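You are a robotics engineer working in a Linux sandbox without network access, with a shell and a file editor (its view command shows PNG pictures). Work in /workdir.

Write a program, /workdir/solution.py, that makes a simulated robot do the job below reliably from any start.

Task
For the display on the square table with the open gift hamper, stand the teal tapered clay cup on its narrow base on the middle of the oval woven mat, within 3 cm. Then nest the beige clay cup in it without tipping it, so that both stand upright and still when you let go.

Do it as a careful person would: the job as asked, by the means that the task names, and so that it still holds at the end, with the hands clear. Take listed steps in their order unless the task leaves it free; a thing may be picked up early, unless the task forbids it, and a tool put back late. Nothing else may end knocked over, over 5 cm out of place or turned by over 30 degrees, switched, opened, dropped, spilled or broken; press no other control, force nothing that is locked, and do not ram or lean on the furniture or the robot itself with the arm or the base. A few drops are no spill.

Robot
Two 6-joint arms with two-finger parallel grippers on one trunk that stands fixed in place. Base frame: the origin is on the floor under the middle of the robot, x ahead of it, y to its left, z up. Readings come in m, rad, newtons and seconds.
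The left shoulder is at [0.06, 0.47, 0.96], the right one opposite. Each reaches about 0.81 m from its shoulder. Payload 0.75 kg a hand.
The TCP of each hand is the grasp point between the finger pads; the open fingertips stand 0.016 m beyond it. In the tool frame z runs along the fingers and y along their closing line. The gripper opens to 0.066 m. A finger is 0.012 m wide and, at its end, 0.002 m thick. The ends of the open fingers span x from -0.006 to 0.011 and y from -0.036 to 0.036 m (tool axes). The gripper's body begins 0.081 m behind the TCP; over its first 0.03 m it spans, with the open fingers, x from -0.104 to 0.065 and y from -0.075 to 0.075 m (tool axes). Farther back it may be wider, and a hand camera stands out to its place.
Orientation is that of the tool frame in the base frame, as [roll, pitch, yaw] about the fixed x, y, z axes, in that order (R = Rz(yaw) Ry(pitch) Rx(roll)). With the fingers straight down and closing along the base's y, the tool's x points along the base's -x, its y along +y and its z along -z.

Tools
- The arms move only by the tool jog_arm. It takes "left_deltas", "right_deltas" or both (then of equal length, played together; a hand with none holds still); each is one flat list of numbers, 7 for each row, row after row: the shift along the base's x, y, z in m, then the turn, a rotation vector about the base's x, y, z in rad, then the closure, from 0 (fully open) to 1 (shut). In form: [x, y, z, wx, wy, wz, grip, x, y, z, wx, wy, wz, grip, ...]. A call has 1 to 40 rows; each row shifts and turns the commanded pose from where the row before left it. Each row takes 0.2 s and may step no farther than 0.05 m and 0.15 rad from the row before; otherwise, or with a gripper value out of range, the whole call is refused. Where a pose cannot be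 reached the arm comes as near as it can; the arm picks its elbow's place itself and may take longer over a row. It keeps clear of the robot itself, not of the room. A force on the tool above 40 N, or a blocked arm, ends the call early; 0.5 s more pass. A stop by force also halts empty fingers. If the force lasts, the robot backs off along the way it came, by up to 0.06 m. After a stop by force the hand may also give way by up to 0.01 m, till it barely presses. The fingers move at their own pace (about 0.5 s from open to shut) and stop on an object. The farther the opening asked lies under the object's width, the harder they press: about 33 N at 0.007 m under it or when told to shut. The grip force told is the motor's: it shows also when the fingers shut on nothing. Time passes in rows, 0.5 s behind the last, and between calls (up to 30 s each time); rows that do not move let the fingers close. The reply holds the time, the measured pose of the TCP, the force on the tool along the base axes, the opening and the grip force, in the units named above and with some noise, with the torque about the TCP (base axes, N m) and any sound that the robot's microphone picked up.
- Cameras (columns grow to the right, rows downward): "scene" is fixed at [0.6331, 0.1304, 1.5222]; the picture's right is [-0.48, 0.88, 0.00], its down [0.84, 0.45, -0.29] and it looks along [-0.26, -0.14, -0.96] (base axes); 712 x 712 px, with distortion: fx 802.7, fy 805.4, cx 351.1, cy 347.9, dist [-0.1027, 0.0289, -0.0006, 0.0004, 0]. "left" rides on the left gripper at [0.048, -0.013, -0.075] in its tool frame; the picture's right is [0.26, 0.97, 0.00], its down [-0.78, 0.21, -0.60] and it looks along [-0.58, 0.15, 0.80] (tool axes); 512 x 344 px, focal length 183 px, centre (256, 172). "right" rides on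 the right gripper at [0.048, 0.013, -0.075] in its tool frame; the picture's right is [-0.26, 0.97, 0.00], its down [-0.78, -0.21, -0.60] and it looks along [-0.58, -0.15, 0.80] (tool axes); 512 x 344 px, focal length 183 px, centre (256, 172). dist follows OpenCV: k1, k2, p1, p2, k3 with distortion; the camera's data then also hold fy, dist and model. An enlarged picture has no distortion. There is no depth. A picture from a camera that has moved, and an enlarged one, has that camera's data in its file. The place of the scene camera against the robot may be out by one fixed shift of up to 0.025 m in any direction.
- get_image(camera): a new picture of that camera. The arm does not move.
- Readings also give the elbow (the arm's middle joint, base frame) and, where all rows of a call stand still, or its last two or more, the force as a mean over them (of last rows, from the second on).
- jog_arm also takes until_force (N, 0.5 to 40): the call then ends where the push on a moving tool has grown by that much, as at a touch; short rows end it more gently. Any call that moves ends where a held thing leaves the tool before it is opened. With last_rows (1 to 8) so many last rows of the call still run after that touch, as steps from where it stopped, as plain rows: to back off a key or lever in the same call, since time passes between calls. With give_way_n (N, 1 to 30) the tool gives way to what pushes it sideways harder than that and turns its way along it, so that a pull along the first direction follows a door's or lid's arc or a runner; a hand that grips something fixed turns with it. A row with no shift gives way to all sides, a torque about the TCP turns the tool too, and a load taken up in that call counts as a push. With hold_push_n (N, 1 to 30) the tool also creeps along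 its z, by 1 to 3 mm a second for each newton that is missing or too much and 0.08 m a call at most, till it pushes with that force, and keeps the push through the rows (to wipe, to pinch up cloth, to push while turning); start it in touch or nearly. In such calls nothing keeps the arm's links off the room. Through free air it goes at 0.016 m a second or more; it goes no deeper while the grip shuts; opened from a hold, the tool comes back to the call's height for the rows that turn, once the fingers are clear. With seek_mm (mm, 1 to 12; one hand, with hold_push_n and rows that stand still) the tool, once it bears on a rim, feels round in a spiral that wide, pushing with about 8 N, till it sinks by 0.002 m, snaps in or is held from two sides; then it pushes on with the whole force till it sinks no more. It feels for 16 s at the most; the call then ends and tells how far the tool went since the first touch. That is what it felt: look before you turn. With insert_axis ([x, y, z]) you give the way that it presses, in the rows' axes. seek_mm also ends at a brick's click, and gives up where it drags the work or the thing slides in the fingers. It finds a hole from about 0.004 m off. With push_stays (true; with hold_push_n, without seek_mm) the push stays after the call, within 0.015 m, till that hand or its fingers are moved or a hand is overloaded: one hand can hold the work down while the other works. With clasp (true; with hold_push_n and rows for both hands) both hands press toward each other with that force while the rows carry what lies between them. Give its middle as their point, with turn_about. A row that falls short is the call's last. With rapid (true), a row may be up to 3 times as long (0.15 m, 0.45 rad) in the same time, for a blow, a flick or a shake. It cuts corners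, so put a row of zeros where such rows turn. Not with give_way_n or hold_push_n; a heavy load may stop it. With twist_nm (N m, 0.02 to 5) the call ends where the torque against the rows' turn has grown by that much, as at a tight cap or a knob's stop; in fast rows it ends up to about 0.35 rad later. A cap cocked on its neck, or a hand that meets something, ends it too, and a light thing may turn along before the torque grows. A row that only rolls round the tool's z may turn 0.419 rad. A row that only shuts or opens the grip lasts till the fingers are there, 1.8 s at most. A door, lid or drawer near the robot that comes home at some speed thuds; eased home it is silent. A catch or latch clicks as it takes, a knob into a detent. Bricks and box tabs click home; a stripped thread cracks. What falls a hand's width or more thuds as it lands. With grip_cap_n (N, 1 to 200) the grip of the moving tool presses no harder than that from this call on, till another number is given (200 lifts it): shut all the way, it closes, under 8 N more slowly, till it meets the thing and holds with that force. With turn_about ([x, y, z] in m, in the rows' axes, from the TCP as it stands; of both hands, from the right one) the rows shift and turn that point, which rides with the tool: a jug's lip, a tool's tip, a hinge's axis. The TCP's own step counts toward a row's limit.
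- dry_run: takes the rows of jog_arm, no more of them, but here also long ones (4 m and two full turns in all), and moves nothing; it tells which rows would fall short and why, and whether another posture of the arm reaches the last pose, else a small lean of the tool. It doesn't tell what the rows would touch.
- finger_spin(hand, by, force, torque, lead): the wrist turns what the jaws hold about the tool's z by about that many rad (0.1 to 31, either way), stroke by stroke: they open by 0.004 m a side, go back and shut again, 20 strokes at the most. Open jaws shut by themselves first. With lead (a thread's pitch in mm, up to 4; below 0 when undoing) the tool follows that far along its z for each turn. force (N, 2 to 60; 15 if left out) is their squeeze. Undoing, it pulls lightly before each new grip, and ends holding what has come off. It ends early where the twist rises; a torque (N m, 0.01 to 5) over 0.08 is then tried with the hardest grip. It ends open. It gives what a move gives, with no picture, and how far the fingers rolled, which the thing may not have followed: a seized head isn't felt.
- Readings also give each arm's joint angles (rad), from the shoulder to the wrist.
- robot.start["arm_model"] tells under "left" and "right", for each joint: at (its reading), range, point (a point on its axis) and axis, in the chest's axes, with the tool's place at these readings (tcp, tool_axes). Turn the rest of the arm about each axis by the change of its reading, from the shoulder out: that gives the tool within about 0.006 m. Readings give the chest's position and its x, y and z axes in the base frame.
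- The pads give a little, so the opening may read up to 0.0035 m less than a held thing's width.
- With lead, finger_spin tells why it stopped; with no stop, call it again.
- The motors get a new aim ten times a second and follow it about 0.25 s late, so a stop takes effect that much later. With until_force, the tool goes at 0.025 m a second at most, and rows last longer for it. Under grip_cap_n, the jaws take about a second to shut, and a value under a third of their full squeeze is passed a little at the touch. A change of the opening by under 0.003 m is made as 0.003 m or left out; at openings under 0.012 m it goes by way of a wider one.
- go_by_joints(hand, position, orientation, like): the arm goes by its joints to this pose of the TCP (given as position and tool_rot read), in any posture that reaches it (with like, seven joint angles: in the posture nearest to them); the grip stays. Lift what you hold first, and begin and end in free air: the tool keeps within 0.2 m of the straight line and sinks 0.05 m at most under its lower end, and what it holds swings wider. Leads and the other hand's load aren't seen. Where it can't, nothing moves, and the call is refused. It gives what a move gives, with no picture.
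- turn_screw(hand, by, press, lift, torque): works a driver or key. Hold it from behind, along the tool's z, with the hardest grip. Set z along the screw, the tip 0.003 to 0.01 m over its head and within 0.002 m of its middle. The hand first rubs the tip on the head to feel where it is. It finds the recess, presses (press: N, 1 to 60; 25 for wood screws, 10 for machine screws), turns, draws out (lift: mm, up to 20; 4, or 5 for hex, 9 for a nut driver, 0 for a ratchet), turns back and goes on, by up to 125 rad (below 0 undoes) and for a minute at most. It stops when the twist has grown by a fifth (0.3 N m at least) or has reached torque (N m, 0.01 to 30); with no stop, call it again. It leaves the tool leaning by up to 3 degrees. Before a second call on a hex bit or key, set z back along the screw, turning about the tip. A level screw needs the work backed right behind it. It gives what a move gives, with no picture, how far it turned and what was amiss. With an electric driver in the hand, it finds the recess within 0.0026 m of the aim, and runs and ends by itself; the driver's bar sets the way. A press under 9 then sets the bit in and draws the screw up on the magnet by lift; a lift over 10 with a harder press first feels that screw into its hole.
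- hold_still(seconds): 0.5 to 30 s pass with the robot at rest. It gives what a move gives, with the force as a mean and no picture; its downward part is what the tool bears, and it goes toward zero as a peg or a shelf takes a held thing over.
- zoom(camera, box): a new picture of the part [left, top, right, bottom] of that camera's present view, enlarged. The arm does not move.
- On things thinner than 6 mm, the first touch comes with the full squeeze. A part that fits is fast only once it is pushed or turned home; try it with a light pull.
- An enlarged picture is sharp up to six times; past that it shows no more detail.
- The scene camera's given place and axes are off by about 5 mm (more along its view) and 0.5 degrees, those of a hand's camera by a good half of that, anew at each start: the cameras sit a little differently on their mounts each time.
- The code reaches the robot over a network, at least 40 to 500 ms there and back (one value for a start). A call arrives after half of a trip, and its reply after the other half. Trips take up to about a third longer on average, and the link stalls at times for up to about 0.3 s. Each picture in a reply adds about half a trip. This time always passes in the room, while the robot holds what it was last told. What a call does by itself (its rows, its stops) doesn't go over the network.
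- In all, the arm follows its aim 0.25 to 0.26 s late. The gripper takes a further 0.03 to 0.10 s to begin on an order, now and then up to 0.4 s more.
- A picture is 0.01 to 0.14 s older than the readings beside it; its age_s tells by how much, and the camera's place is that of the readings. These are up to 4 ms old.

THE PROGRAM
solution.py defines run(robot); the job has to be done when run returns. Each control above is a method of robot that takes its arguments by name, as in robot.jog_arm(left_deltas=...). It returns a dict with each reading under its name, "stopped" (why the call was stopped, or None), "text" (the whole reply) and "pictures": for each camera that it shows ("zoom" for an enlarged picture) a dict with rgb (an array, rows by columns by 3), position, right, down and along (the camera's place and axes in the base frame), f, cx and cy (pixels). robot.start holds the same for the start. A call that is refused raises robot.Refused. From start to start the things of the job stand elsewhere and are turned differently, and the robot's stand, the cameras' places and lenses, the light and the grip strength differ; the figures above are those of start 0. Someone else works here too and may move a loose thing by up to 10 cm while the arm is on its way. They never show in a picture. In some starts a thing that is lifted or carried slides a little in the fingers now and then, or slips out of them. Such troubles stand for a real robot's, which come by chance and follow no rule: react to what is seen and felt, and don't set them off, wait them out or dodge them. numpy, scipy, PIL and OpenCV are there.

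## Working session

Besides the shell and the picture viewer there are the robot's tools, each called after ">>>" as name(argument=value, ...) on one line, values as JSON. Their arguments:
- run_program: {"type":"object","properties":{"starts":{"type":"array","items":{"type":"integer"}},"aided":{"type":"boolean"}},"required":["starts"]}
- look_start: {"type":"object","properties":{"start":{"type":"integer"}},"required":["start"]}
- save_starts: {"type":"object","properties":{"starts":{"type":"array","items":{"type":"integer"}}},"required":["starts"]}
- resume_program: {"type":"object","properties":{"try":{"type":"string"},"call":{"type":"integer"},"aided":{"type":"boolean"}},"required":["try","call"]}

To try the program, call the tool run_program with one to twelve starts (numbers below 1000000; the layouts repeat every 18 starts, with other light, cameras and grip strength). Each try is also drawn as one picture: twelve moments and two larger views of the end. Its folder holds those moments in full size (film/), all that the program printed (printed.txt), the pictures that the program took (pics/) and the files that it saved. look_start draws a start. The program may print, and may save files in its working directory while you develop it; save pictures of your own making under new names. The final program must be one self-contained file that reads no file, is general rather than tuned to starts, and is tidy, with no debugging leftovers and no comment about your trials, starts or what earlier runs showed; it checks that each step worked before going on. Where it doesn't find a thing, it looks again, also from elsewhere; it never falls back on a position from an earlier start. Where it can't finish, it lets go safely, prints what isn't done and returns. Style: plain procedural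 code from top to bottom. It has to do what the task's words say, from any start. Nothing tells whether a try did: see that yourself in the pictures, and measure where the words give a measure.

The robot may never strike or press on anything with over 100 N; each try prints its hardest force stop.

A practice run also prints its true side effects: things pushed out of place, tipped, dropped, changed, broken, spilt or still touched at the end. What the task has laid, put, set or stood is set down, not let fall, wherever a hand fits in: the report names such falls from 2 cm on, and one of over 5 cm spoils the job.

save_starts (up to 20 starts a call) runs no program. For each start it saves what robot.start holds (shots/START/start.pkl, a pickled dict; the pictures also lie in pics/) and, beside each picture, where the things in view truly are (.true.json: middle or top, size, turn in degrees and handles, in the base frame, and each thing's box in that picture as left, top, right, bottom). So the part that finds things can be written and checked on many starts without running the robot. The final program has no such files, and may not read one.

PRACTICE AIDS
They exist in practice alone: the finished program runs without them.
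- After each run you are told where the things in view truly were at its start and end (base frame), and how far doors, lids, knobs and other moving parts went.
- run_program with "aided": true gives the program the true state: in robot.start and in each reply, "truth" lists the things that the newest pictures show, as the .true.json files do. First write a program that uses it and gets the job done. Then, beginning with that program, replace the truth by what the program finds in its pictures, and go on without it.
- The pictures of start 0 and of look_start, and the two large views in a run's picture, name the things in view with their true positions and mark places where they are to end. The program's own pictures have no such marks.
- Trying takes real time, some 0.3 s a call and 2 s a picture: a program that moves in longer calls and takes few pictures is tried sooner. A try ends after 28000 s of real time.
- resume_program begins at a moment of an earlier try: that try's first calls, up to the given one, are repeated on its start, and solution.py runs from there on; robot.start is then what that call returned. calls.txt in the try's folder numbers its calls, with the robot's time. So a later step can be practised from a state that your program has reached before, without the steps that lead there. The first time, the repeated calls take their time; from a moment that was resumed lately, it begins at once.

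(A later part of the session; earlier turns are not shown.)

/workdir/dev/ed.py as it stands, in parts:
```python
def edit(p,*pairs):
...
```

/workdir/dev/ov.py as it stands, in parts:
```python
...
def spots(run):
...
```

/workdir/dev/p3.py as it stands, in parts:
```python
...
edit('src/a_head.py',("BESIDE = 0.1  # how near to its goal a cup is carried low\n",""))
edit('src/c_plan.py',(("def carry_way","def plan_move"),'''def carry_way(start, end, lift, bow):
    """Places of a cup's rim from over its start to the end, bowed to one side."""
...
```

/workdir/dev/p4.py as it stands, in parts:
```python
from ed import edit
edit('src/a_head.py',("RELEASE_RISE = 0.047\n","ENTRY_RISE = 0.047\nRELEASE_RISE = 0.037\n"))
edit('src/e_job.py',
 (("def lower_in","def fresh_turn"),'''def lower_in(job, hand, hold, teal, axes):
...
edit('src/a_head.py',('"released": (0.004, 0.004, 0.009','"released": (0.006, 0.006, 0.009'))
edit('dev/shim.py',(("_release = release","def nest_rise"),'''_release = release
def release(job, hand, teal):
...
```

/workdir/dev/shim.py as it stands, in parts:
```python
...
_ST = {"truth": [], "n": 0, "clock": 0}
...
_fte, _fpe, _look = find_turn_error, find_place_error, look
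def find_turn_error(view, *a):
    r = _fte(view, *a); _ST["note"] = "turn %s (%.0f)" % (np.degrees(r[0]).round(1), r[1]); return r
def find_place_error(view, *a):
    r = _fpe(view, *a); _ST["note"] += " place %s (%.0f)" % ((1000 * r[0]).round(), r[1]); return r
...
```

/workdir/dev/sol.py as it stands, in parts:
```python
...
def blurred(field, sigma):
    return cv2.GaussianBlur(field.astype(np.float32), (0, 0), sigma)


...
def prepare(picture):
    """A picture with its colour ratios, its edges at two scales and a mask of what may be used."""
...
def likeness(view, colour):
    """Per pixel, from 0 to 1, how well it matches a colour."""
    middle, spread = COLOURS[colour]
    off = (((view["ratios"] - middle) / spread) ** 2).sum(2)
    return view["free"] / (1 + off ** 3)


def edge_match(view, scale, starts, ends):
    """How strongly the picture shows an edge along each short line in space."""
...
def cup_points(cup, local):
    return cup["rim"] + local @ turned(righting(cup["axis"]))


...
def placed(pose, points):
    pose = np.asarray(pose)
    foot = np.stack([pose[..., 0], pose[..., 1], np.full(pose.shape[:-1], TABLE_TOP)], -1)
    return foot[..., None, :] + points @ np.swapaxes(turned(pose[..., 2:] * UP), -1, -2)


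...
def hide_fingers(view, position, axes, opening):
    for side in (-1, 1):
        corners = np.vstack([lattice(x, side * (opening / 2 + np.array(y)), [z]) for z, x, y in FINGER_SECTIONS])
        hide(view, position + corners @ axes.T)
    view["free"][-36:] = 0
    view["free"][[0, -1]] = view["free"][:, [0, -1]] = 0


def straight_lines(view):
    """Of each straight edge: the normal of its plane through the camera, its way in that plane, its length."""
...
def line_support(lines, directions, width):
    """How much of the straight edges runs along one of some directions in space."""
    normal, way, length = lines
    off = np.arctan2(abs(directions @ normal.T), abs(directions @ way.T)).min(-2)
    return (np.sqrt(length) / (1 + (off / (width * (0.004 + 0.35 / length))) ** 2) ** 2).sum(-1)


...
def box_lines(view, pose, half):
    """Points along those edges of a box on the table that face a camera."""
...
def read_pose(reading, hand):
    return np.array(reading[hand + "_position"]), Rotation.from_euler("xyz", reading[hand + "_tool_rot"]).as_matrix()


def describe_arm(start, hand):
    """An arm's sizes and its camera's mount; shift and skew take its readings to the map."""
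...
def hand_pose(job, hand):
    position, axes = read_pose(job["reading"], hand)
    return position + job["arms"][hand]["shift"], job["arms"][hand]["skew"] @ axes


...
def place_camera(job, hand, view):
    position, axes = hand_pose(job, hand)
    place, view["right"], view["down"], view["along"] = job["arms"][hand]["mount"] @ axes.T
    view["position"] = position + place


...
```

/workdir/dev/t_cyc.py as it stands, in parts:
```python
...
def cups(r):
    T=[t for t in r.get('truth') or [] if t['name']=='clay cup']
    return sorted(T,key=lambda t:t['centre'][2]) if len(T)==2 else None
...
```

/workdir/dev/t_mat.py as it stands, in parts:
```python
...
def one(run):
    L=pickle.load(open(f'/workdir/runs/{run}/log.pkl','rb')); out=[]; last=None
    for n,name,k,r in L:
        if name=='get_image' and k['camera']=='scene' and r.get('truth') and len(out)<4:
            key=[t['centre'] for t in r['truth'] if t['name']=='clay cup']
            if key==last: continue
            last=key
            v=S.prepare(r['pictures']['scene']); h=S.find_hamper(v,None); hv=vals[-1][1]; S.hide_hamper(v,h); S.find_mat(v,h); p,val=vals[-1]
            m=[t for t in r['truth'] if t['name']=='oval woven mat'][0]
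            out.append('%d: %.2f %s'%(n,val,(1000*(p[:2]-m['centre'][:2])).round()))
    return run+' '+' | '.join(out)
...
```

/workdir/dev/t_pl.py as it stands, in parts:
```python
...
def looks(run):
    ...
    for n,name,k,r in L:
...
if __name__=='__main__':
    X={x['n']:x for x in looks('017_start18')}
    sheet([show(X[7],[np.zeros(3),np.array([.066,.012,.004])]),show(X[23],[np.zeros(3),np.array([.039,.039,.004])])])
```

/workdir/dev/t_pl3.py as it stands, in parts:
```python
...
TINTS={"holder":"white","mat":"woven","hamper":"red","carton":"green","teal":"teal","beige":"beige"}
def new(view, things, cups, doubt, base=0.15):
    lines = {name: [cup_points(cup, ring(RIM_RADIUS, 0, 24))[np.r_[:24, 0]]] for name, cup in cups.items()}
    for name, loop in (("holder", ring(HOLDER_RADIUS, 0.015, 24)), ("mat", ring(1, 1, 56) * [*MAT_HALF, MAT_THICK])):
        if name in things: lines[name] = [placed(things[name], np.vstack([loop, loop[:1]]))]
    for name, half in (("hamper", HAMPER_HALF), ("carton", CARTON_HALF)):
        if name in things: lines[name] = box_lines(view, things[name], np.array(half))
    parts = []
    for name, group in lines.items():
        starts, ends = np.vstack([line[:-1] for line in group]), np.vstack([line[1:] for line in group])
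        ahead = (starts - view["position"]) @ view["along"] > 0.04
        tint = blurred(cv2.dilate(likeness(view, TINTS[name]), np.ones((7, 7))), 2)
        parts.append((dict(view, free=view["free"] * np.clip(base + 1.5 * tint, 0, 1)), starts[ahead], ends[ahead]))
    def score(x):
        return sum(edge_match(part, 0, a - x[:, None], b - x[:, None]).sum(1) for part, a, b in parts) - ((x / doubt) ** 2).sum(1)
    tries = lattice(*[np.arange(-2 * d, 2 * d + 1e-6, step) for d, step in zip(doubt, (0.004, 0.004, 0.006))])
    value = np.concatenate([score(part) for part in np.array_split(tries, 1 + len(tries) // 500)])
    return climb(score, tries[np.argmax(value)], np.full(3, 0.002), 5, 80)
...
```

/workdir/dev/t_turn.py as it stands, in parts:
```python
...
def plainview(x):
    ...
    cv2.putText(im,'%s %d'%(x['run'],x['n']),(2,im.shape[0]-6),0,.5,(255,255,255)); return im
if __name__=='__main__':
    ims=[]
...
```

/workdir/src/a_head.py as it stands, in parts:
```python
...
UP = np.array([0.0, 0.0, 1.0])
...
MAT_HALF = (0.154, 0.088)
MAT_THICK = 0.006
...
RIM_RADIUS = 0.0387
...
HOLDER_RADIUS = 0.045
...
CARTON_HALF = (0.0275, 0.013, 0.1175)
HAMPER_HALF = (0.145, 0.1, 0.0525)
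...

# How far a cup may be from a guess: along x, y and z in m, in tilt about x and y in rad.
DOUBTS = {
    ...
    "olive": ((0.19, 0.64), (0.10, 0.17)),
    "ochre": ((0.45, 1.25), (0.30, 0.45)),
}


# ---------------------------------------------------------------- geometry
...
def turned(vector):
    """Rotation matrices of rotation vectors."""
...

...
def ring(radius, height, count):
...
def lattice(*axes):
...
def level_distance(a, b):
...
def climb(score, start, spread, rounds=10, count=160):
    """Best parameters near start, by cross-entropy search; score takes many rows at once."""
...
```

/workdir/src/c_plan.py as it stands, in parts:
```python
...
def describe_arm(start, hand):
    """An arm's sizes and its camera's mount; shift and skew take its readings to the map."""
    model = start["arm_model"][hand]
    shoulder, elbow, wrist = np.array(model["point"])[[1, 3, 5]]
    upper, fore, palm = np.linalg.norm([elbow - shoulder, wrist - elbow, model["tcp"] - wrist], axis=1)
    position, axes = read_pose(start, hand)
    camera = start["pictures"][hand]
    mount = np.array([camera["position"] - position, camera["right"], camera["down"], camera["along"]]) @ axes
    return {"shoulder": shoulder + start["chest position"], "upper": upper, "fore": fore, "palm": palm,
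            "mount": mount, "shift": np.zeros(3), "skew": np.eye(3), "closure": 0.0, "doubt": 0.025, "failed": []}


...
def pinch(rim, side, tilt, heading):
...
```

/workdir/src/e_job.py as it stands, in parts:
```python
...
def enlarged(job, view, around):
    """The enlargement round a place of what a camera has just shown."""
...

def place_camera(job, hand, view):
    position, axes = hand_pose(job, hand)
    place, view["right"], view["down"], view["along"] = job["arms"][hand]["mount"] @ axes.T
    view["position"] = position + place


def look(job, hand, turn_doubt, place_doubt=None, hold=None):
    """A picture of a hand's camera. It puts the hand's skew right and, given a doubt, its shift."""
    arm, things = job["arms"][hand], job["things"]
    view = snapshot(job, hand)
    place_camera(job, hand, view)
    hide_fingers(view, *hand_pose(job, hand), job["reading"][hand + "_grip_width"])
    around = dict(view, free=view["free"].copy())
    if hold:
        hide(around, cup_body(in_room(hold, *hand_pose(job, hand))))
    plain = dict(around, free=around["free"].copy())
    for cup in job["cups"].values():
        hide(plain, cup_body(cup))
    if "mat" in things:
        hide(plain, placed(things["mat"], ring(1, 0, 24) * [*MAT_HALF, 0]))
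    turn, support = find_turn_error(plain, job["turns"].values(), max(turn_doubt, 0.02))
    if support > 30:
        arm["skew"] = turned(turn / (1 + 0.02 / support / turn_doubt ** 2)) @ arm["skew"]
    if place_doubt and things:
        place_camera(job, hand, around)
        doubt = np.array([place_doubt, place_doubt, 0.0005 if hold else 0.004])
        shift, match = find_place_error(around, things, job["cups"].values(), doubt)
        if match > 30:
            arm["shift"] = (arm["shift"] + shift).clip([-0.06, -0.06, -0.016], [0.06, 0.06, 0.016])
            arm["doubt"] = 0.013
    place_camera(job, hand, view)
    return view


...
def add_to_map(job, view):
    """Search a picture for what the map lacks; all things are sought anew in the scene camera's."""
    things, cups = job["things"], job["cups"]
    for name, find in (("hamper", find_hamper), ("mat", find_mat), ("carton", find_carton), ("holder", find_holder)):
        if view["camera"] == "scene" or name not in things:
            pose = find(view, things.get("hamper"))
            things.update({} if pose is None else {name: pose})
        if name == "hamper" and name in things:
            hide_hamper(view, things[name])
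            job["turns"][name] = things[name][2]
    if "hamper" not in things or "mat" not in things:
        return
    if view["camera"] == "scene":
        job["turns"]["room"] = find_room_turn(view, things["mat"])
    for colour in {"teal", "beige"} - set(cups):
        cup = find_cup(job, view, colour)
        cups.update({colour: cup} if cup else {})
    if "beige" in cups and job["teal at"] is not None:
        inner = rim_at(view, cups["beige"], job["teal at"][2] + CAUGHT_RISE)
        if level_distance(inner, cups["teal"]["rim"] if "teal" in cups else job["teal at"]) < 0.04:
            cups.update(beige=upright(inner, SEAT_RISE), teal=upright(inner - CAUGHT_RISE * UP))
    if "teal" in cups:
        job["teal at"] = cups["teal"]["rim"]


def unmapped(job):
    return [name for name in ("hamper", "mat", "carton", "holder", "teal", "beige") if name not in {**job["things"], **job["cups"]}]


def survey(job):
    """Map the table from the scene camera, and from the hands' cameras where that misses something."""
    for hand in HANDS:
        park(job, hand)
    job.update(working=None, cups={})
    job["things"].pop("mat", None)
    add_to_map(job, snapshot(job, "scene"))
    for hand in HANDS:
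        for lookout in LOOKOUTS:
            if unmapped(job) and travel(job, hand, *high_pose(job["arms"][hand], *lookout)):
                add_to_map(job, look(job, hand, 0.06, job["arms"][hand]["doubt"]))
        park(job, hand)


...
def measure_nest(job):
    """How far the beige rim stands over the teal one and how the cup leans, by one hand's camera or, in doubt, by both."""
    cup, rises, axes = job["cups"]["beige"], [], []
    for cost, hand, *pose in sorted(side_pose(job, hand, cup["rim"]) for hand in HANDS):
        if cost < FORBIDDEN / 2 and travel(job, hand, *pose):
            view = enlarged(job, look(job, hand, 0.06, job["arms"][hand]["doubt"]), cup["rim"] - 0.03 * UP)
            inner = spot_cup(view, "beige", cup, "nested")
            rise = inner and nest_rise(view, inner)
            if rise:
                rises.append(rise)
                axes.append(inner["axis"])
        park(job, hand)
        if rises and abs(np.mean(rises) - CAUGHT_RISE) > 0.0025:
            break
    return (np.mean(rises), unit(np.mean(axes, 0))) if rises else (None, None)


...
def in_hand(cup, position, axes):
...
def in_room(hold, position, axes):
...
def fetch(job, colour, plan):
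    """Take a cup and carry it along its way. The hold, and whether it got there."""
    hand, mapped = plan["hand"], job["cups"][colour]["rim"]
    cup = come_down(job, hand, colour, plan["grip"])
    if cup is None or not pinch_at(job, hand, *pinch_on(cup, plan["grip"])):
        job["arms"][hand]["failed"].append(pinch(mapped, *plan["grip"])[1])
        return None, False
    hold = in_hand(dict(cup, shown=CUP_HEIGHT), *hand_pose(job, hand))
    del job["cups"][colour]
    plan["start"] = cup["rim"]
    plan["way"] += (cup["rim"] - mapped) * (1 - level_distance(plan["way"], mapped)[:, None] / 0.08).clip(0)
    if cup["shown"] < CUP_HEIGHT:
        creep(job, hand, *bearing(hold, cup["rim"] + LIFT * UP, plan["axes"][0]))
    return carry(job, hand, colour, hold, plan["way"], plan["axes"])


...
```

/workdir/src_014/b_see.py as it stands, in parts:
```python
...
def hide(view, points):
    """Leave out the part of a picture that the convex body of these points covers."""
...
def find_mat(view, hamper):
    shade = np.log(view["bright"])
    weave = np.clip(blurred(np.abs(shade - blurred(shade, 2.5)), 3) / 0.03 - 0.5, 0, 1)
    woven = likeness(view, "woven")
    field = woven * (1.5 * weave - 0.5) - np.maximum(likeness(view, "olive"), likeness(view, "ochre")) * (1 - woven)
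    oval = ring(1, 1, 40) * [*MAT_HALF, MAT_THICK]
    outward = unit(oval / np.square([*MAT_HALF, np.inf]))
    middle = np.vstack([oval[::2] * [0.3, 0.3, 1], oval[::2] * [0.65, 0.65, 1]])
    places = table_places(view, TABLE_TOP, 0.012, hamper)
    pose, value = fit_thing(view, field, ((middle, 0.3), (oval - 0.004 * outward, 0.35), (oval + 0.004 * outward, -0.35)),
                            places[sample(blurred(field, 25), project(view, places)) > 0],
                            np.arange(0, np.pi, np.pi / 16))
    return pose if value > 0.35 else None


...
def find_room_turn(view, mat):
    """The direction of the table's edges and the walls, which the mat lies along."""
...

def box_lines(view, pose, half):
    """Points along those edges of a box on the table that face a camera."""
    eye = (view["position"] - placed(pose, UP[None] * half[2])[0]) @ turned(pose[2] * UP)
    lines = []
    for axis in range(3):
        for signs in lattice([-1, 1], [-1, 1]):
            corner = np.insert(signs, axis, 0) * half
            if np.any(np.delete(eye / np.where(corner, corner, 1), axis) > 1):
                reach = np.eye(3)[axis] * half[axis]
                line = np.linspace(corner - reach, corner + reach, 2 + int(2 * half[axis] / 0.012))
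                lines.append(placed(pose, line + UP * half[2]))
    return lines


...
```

View /workdir/view/z.png

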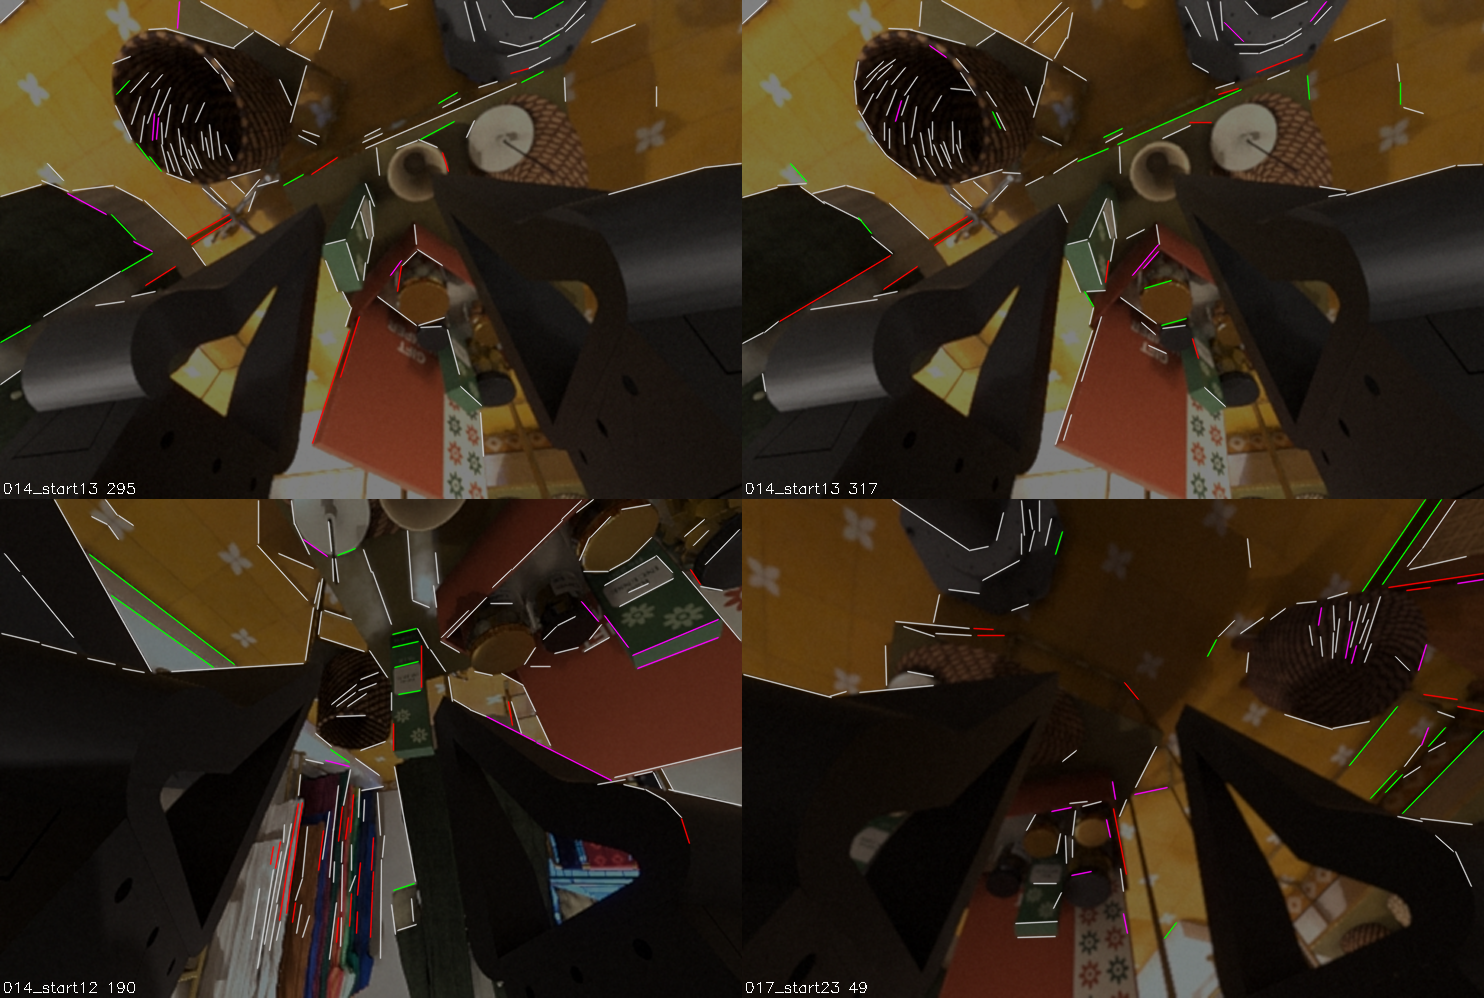

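```bash
cd /workdir/dev; cat > t_turn2.py <<'EOF'
from t_turn import *
import glob,os
from multiprocessing import Pool
from t_pl3 import TINTS
def dataset(run):
    X=looks(run); T=X[0]['start'].get('truth'); x=X[0]
    d=[c['rim'][:2]-min([np.array(t['centre'][:2]) for t in T if t['name']=='clay cup'],key=lambda p:np.linalg.norm(p-c['rim'][:2])) for c in x['cups'].values()]
    d+=[x['things']['mat'][:2]-t['centre'][:2] for t in T if t['name']=='oval woven mat']; ref=np.r_[np.mean(d,0),0]
    state={}; out=[]
    for x in X:
        h=x['k']['hand']; a=x['k']['a']; pos,ax=read_pose(x['raw'],h); x['shift']=x['pose'][0]-pos; x['skew']=x['pose'][1]@ax.T; x['ref']=ref
        x['before']=state.get(h)
        if a[0]==0.06: out.append(x)
        else: state[h]=(x['shift'],x['skew'])
    return out
def outlines(view,things,cups):
    lines = {name: [cup_points(cup, ring(RIM_RADIUS, 0, 24))[np.r_[:24, 0]]] for name, cup in cups.items()}
    for name, loop in (("holder", ring(HOLDER_RADIUS, 0.015, 24)), ("mat", ring(1, 1, 56) * [*MAT_HALF, MAT_THICK])):
        if name in things: lines[name] = [placed(things[name], np.vstack([loop, loop[:1]]))]
    for name, half in (("hamper", HAMPER_HALF), ("carton", CARTON_HALF)):
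        if name in things: lines[name] = box_lines(view, things[name], np.array(half))
    parts = []
    for name, group in lines.items():
        starts, ends = (np.vstack([line[k] for line in group]) - view["position"] for k in (slice(-1), slice(1, None)))
        ahead = starts @ view["along"] > 0.04
        tint = blurred(cv2.dilate(likeness(view, TINTS[name]), np.ones((7, 7))), 2)
        parts.append((dict(view, position=np.zeros(3), free=view["free"] * np.clip(0.1 + 1.5 * tint, 0, 1)), starts[ahead], ends[ahead]))
    return parts
def one(x):
    h=x['k']['hand']; arm=describe_arm(x['start'],h); first=x['before'] is None
    if not first: arm['shift'],arm['skew']=x['before']
    job={'arms':{h:arm},'reading':x['raw']}
    plain=plainview(x); view=prepare(x['p']); hide_fingers(view,*x['pose'],x['width'])
    place_camera(job,h,plain); place_camera(job,h,view)
    lines=straight_lines(plain); directions=np.vstack([UP]+[turned(t*UP).T[:2] for t in x['turns'].values()])
    parts=outlines(view,x['things'],x['cups']); pd=0.025 if first else 0.013; doubt=np.array([pd,pd,.004])
    def match(t,s,scale=0):
        R=turned(t); return sum(edge_match(p,scale,(a-s[:,None])@R,(b-s[:,None])@R).sum(1) for p,a,b in parts)
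    def turnfit(td,k):
        sc=lambda t,w: line_support(lines,directions@turned(t),w)-k*((t/td)**2).sum(1)
        tries=lattice(*[np.linspace(-2*td,2*td,17)]*3); value=np.concatenate([sc(p,1.5) for p in np.array_split(tries,8)])
        return climb(lambda t:sc(t,1.0),tries[np.argmax(value)],np.full(3,.01),8,80)[0]
    def placefit(t):
        sc=lambda s: match(t[None],s)-((s/doubt)**2).sum(1)
        tries=lattice(*[np.arange(-2*d,2*d+1e-6,st) for d,st in zip(doubt,(.004,.004,.006))]); value=np.concatenate([sc(p) for p in np.array_split(tries,1+len(tries)//500)])
        return climb(sc,tries[np.argmax(value)],np.full(3,.002),5,80)[0]
    res=[]
    td=0.06 if first else 0.04
    for a,k in((0.06,1),(td,3),(td,6)):
        t=turnfit(a,k); res.append((t,placefit(t)))
    def joint(p): return 0.5*line_support(lines,directions@turned(p[:,:3]),1.0)+match(p[:,:3],p[:,3:])-2*((p[:,:3]/td)**2).sum(1)-2*((p[:,3:]/doubt)**2).sum(1)
    p,v=climb(joint,np.r_[res[1]],np.r_[[.015]*3,[.004]*3],12,160); res.append((p[:3],p[3:]))
    return [np.r_[1000*np.linalg.norm((arm['shift']+s-x['ref'])[:2]),np.degrees(Rotation.from_matrix(turned(t)@arm['skew']).as_rotvec())] for t,s in res]
def allof(run): return [(run,x['n'],x['before'] is None,one(x)) for x in dataset(run)]
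if __name__=='__main__':
    runs=[r for r in sorted(os.path.basename(p) for p in glob.glob('/workdir/runs/01[4-7]*')) if r!='017_start18']
    R=sum(Pool(2).map(allof,runs),[]); pickle.dump(R,open('/tmp/R2.pkl','wb'))
    E=np.array([r[3] for r in R]); F=np.array([r[2] for r in R])
    for m in(F,~F):
        for j in range(E.shape[1]): print(j,m.sum(),np.percentile(E[m,j,0],[50,75,90,97,100]),(E[m,j,0]>20).sum())
    for r in R:
        if max(e[0] for e in r[3])>20: print(r[:3],*r[3])
EOF
time python t_turn2.py
```

```text
0 105 [ 6.2  9.5 10.9 12.7 22.5] 2
1 105 [ 6.2  9.4 10.9 12.7 22. ] 1
2 105 [ 6.3  9.4 11.1 12.5 18.7] 0
3 105 [ 6.4  8.8 10.7 11.6 13.2] 0
0 141 [ 8.6 14.1 18.8 26.1 49.4] 12
1 141 [ 8.1 12.5 16.1 18.8 34.3] 3
2 141 [ 8.1 12.9 16.  19.5 33.4] 4
3 141 [ 8.6 11.4 15.1 17.  29.3] 1
('014_start12', 143, False) [15.7 -0.5  2.1 -3.4] [15.8 -0.5  2.1 -3.4] [22.1 -0.5  2.8 -2.9] [17.1 -0.5  1.9 -3.1]
('014_start12', 190, False) [25.2 -6.  -2.1  3.9] [ 6.6 -1.2 -1.6 -0.7] [ 6.7 -1.2 -1.6 -0.8] [10.6 -1.2 -2.8 -0.3]
('014_start13', 98, False) [20.2  3.  -1.7 -4.1] [19.8  3.  -1.7 -4.1] [19.7  3.  -1.7 -4.1] [ 9.6  2.3 -3.2 -2.8]
('014_start13', 295, False) [49.4 -6.3 -4.5 -4.9] [ 2.2 -2.  -1.1 -2.4] [ 1.6 -2.  -1.1 -2.2] [ 5.9 -2.  -1.1  0.6]
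('014_start13', 317, False) [36.4  0.4  2.9  0.9] [ 1.4 -2.8 -1.4  0.5] [ 1.5 -2.7 -1.4  0.5] [ 7.6 -2.2 -0.7  0.5]
('014_start16', 102, False) [34.4  3.3 -4.6  0.6] [ 9.5  1.5 -5.  -3.1] [ 9.3  1.5 -5.  -3.1] [10.7  0.9 -5.4 -2.6]
('014_start2', 47, True) [22.5  4.6 -3.4 -3.6] [22.   4.6 -3.3 -3.6] [12.6  3.5 -2.4 -3.8] [ 6.   2.7 -1.7 -3.8]
('014_start2', 244, False) [20.9  0.3  2.3 -1.9] [20.7  0.3  2.2 -1.9] [20.5  0.3  2.2 -1.9] [11.3 -0.2 -1.1  0.6]
('015_start13', 7, True) [20.1  5.  -1.6 -3.7] [19.9  5.  -1.6 -3.7] [18.7  5.  -1.7 -3.6] [10.7  4.6 -2.9 -2.2]
('016_start3', 52, False) [21.9 -1.7  6.9  2.3] [11.2 -2.3  4.6  2.7] [11.  -2.4  4.4  2.9] [10.6 -2.4  4.4  2.8]
('016_start7', 148, False) [26.3 -8.7  2.2  3.8] [ 4.3 -3.5  1.1  0.8] [14.9 -4.2  0.1  1.9] [12.5 -3.8  0.1  1.5]
('017_start19', 103, False) [36.8  4.5  0.6  0.1] [31.6  4.5  0.2 -2. ] [33.4  4.5  0.2 -2.3] [14.3  4.2 -0.9 -0.5]
('017_start21', 91, False) [22.  -4.9  0.7  0.4] [13.7 -5.   0.5  1.7] [18.3 -1.2  1.5  2.6] [16.  -5.   0.5  1.4]
('017_start23', 49, False) [22.1  4.4  1.9  3.3] [10.7  2.1  2.3  1.9] [13.   0.9  4.1  1.9] [1.7 2.2 3.9 3.1]
('017_start23', 58, False) [23.4  1.8  5.9  7. ] [12.3  1.4  3.1  2. ] [12.5  1.3  3.1  2. ] [9.8 1.5 3.  2.2]
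('017_start24', 93, False) [13.9 -5.9  1.   6.3] [34.3 -2.6 -2.9  5.1] [26.  -0.9 -0.9  8. ] [29.3 -3.5 -2.   4.5]
real	1m28.523s
user	2m41.251s
sys	0m1.876s
```

```bash
cd /workdir/dev; cat > p5.py <<'EOF'
from ed import edit
edit('src/a_head.py',('''    "ochre": ((0.45, 1.25), (0.30, 0.45)),
}
''','''    "ochre": ((0.45, 1.25), (0.30, 0.45)),
}
THING_COLOURS = {"hamper": "red", "mat": "woven", "carton": "green", "holder": "white", "teal": "teal", "beige": "beige"}
'''))
edit('src/b_see.py',
 (("def find_turn_error","def box_lines"),'''def find_turn_error(lines, directions, doubt):
    """The rotation vector that puts a camera right, by the straight lines that run in known directions."""
    def score(x, width):
        return line_support(lines, directions @ turned(x), width) - 3 * ((x / doubt) ** 2).sum(1)

    tries = lattice(*[np.linspace(-2 * doubt, 2 * doubt, 17)] * 3)
    value = np.concatenate([score(part, 1.5) for part in np.array_split(tries, 8)])
    return climb(lambda x: score(x, 1.0), tries[np.argmax(value)], np.full(3, 0.01), 8, 80)


'''),
 (("def find_place_error",None),'''def outlines(view, things, cups):
    """For each mapped thing: the picture where it has that thing's colour, and short lines along the thing, from the camera."""
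    lines = {name: [cup_points(cup, ring(RIM_RADIUS, 0, 24))[np.r_[:24, 0]]] for name, cup in cups.items()}
    for name, loop in (("holder", ring(HOLDER_RADIUS, 0.015, 24)), ("mat", ring(1, 1, 56) * [*MAT_HALF, MAT_THICK])):
        if name in things:
            lines[name] = [placed(things[name], np.vstack([loop, loop[:1]]))]
    for name, half in (("hamper", HAMPER_HALF), ("carton", CARTON_HALF)):
        if name in things:
            lines[name] = box_lines(view, things[name], np.array(half))
    parts = []
    for name, group in lines.items():
        starts, ends = (np.vstack([line[part] for line in group]) - view["position"] for part in (np.s_[:-1], np.s_[1:]))
        ahead = starts @ view["along"] > 0.04
        tint = blurred(cv2.dilate(likeness(view, THING_COLOURS[name]), np.ones((7, 7))), 2)
        parts.append((dict(view, position=np.zeros(3), free=view["free"] * np.clip(0.1 + 1.5 * tint, 0, 1)),
                      starts[ahead], ends[ahead]))
    return parts


def find_place_error(lines, directions, parts, turn, doubt):
    """The rotation vector and the shift that put a camera right, by the straight lines and the outlines together."""
    def score(turns, shifts):
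        axes = turned(turns)
        match = sum(edge_match(view, 0, (starts - shifts[:, None]) @ axes, (ends - shifts[:, None]) @ axes).sum(1)
                    for view, starts, ends in parts)
        stray = ((turns / doubt[:3]) ** 2).sum(1) + ((shifts / doubt[3:]) ** 2).sum(1)
        return match + 0.5 * line_support(lines, directions @ axes, 1.0) - 2 * stray

    tries = lattice(*[np.arange(-2 * d, 2 * d + 1e-6, step) for d, step in zip(doubt[3:], (0.004, 0.004, 0.006))])
    value = np.concatenate([score(turn[None], part) for part in np.array_split(tries, 1 + len(tries) // 500)])
    found, _ = climb(lambda x: score(x[:, :3], x[:, 3:]), np.r_[turn, tries[np.argmax(value)]],
                     np.minimum(doubt, np.repeat([0.015, 0.004], 3)), 12, 160)
    return found[:3], found[3:]
'''),
 ("return pose if value > 0.35 else None","return pose if value > 0.27 else None"))
edit('src/c_plan.py',('"doubt": 0.025,','"doubt": FIRST_DOUBT,'))
edit('src/a_head.py',('''# How far a cup may be from a guess''','''# How far a hand may be from where it is taken to be, in rad and m: at first, and after a long way.
FIRST_DOUBT = (0.06, 0.025)
TRAVEL_DOUBT = (0.04, 0.013)

# How far a cup may be from a guess'''))
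edit('src/e_job.py',
 (('''    turn, support = find_turn_error''','''    place_camera(job, hand, view)
    return view'''),'''    lines = straight_lines(plain)
    directions = np.vstack([UP] + [turned(turn * UP).T[:2] for turn in job["turns"].values()])
    turn, support = find_turn_error(lines, directions, max(turn_doubt, 0.02))
    turn *= (support > 30) / (1 + 0.02 / max(support, 30) / turn_doubt ** 2)
    if place_doubt and things:
        doubt = np.array([turn_doubt] * 3 + [place_doubt, place_doubt, 0.0005 if hold else 0.004])
        turn, shift = find_place_error(lines, directions, outlines(around, things, job["cups"]), turn, doubt)
        arm["shift"] = (arm["shift"] + shift).clip([-0.06, -0.06, -0.016], [0.06, 0.06, 0.016])
        arm["doubt"] = TRAVEL_DOUBT
    arm["skew"] = turned(turn) @ arm["skew"]
'''),
 ('add_to_map(job, look(job, hand, 0.06, job["arms"][hand]["doubt"]))','add_to_map(job, look(job, hand, *job["arms"][hand]["doubt"]))'),
 ('enlarged(job, look(job, hand, 0.06, job["arms"][hand]["doubt"]),','enlarged(job, look(job, hand, *job["arms"][hand]["doubt"]),'),
 ('        look(job, hand, 0.06, job["arms"][hand]["doubt"])\n','        look(job, hand, *job["arms"][hand]["doubt"])\n'),
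 ('''        job["arms"][hand]["failed"].append(pinch(mapped, *plan["grip"])[1])
''','''        job["arms"][hand]["failed"].append(pinch(mapped, *plan["grip"])[1])
        job["arms"][hand]["doubt"] = FIRST_DOUBT
'''),
 ('''    if view["camera"] == "scene":
        job["turns"]["room"] = find_room_turn(view, things["mat"])
''','''    if view["camera"] == "scene":
        job["turns"]["room"] = find_room_turn(view, things["mat"])
    if "holder" in things:
        hide(view, placed(things["holder"], ring(HOLDER_RADIUS, 0.015, 24)))
'''),
 ('''[name for name in ("hamper", "mat", "carton", "holder", "teal", "beige") if name not in {**job["things"], **job["cups"]}]''','''[name for name in THING_COLOURS if name not in job["things"] and name not in job["cups"]]'''),
)
edit('dev/shim.py',(("def find_turn_error","def look("),'''def find_turn_error(*a):
    r = _fte(*a); _ST["note"] = "turn %s (%.0f)" % (np.degrees(r[0]).round(1), r[1]); return r
def find_place_error(*a):
    r = _fpe(*a); _ST["note"] += " joint %s place %s" % (np.degrees(r[0]).round(1), (1000 * r[1]).round()); return r
'''))
EOF
python p5.py && bash build.sh dev/shim.py
cat > t_replay.py <<'EOF'
# replay all logged looks of a run through the present look(); compare cups' in-hand estimates with the truth
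from t_pl import *
import glob,os
from multiprocessing import Pool
class Fake:
    def get_image(self,camera): return {'pictures':{camera:self.p}}
def allof(run):
    X=looks(run); T=X[0]['start'].get('truth'); x=X[0]; SP={}
    for s in spots(run):
        if s['cup'] and s['a'][0] in('held','slid','standing','near'): SP[s['n']]=s
    d=[c['rim'][:2]-min([np.array(t['centre'][:2]) for t in T if t['name']=='clay cup'],key=lambda p:np.linalg.norm(p-c['rim'][:2])) for c in x['cups'].values()]
    d+=[x['things']['mat'][:2]-t['centre'][:2] for t in T if t['name']=='oval woven mat']; ref=np.r_[np.mean(d,0),0]
    job={'robot':Fake(),'arms':{h:S.describe_arm(x['start'],h) for h in S.HANDS}}; out=[]
    for x in X:
        h=x['k']['hand']; a=list(x['k']['a']); arm=job['arms'][h]; job.update(reading=x['raw'],things=x['things'],cups=x['cups'],turns=x['turns']); job['robot'].p=x['p']
        if a[0] in(0.06,0.04): a=arm['doubt']
        S.look(job,h,*a); s=SP.get(x['n'])
        if s and s['truth']:
            hold=S.in_hand(s['cup'],*x['pose']); o=[]
            for c in(s['cup'],S.in_room(hold,*S.hand_pose(job,h))):
                mid=c['rim']-.0405*c['axis']-ref; t=min([t for t in s['truth'] if t['name']=='clay cup'],key=lambda t:np.linalg.norm(t['centre']-mid))
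                o+=[1000*S.level_distance(mid,np.array(t['centre'])),np.degrees(np.arccos(c['axis'][2]))-t['tilt']]
            out.append((run,x['n'],('hover' if len(a)==2 else 'down') if len(a)<3 else 'end' if a[1] else 'held',o))
    return out
if __name__=='__main__':
    runs=[r for r in sorted(os.path.basename(p) for p in glob.glob('/workdir/runs/01[5-7]*')) if r!='017_start18']
    R=sum(Pool(2).map(allof,runs),[])
    for kind in('hover','down','end','held'):
        E=abs(np.array([r[3] for r in R if r[2]==kind])); print(kind,len(E),*[np.percentile(E[:,j],[50,90,100]) for j in(0,2,1,3)])
EOF
time python t_replay.py
```

```text
hover 65 [ 3.8  7.9 11.2] [3.8 7.1 9.3] [1.5 3.6 6.1] [1.4 3.4 5.7]
down 177 [ 4.7  8.8 30.8] [ 5.2  8.8 32.5] [1.2 1.9 7.4] [1.2 1.8 7.3]
end 50 [ 4.8 10.7 15.8] [ 4.4  7.4 14.5] [0.8 1.4 3. ] [0.7 1.5 2.8]
held 215 [ 4.6  9.3 14.4] [ 4.6  8.4 12. ] [0.8 1.6 6.2] [0.8 1.7 6.3]
real	0m57.731s
user	1m47.103s
sys	0m1.069s
```

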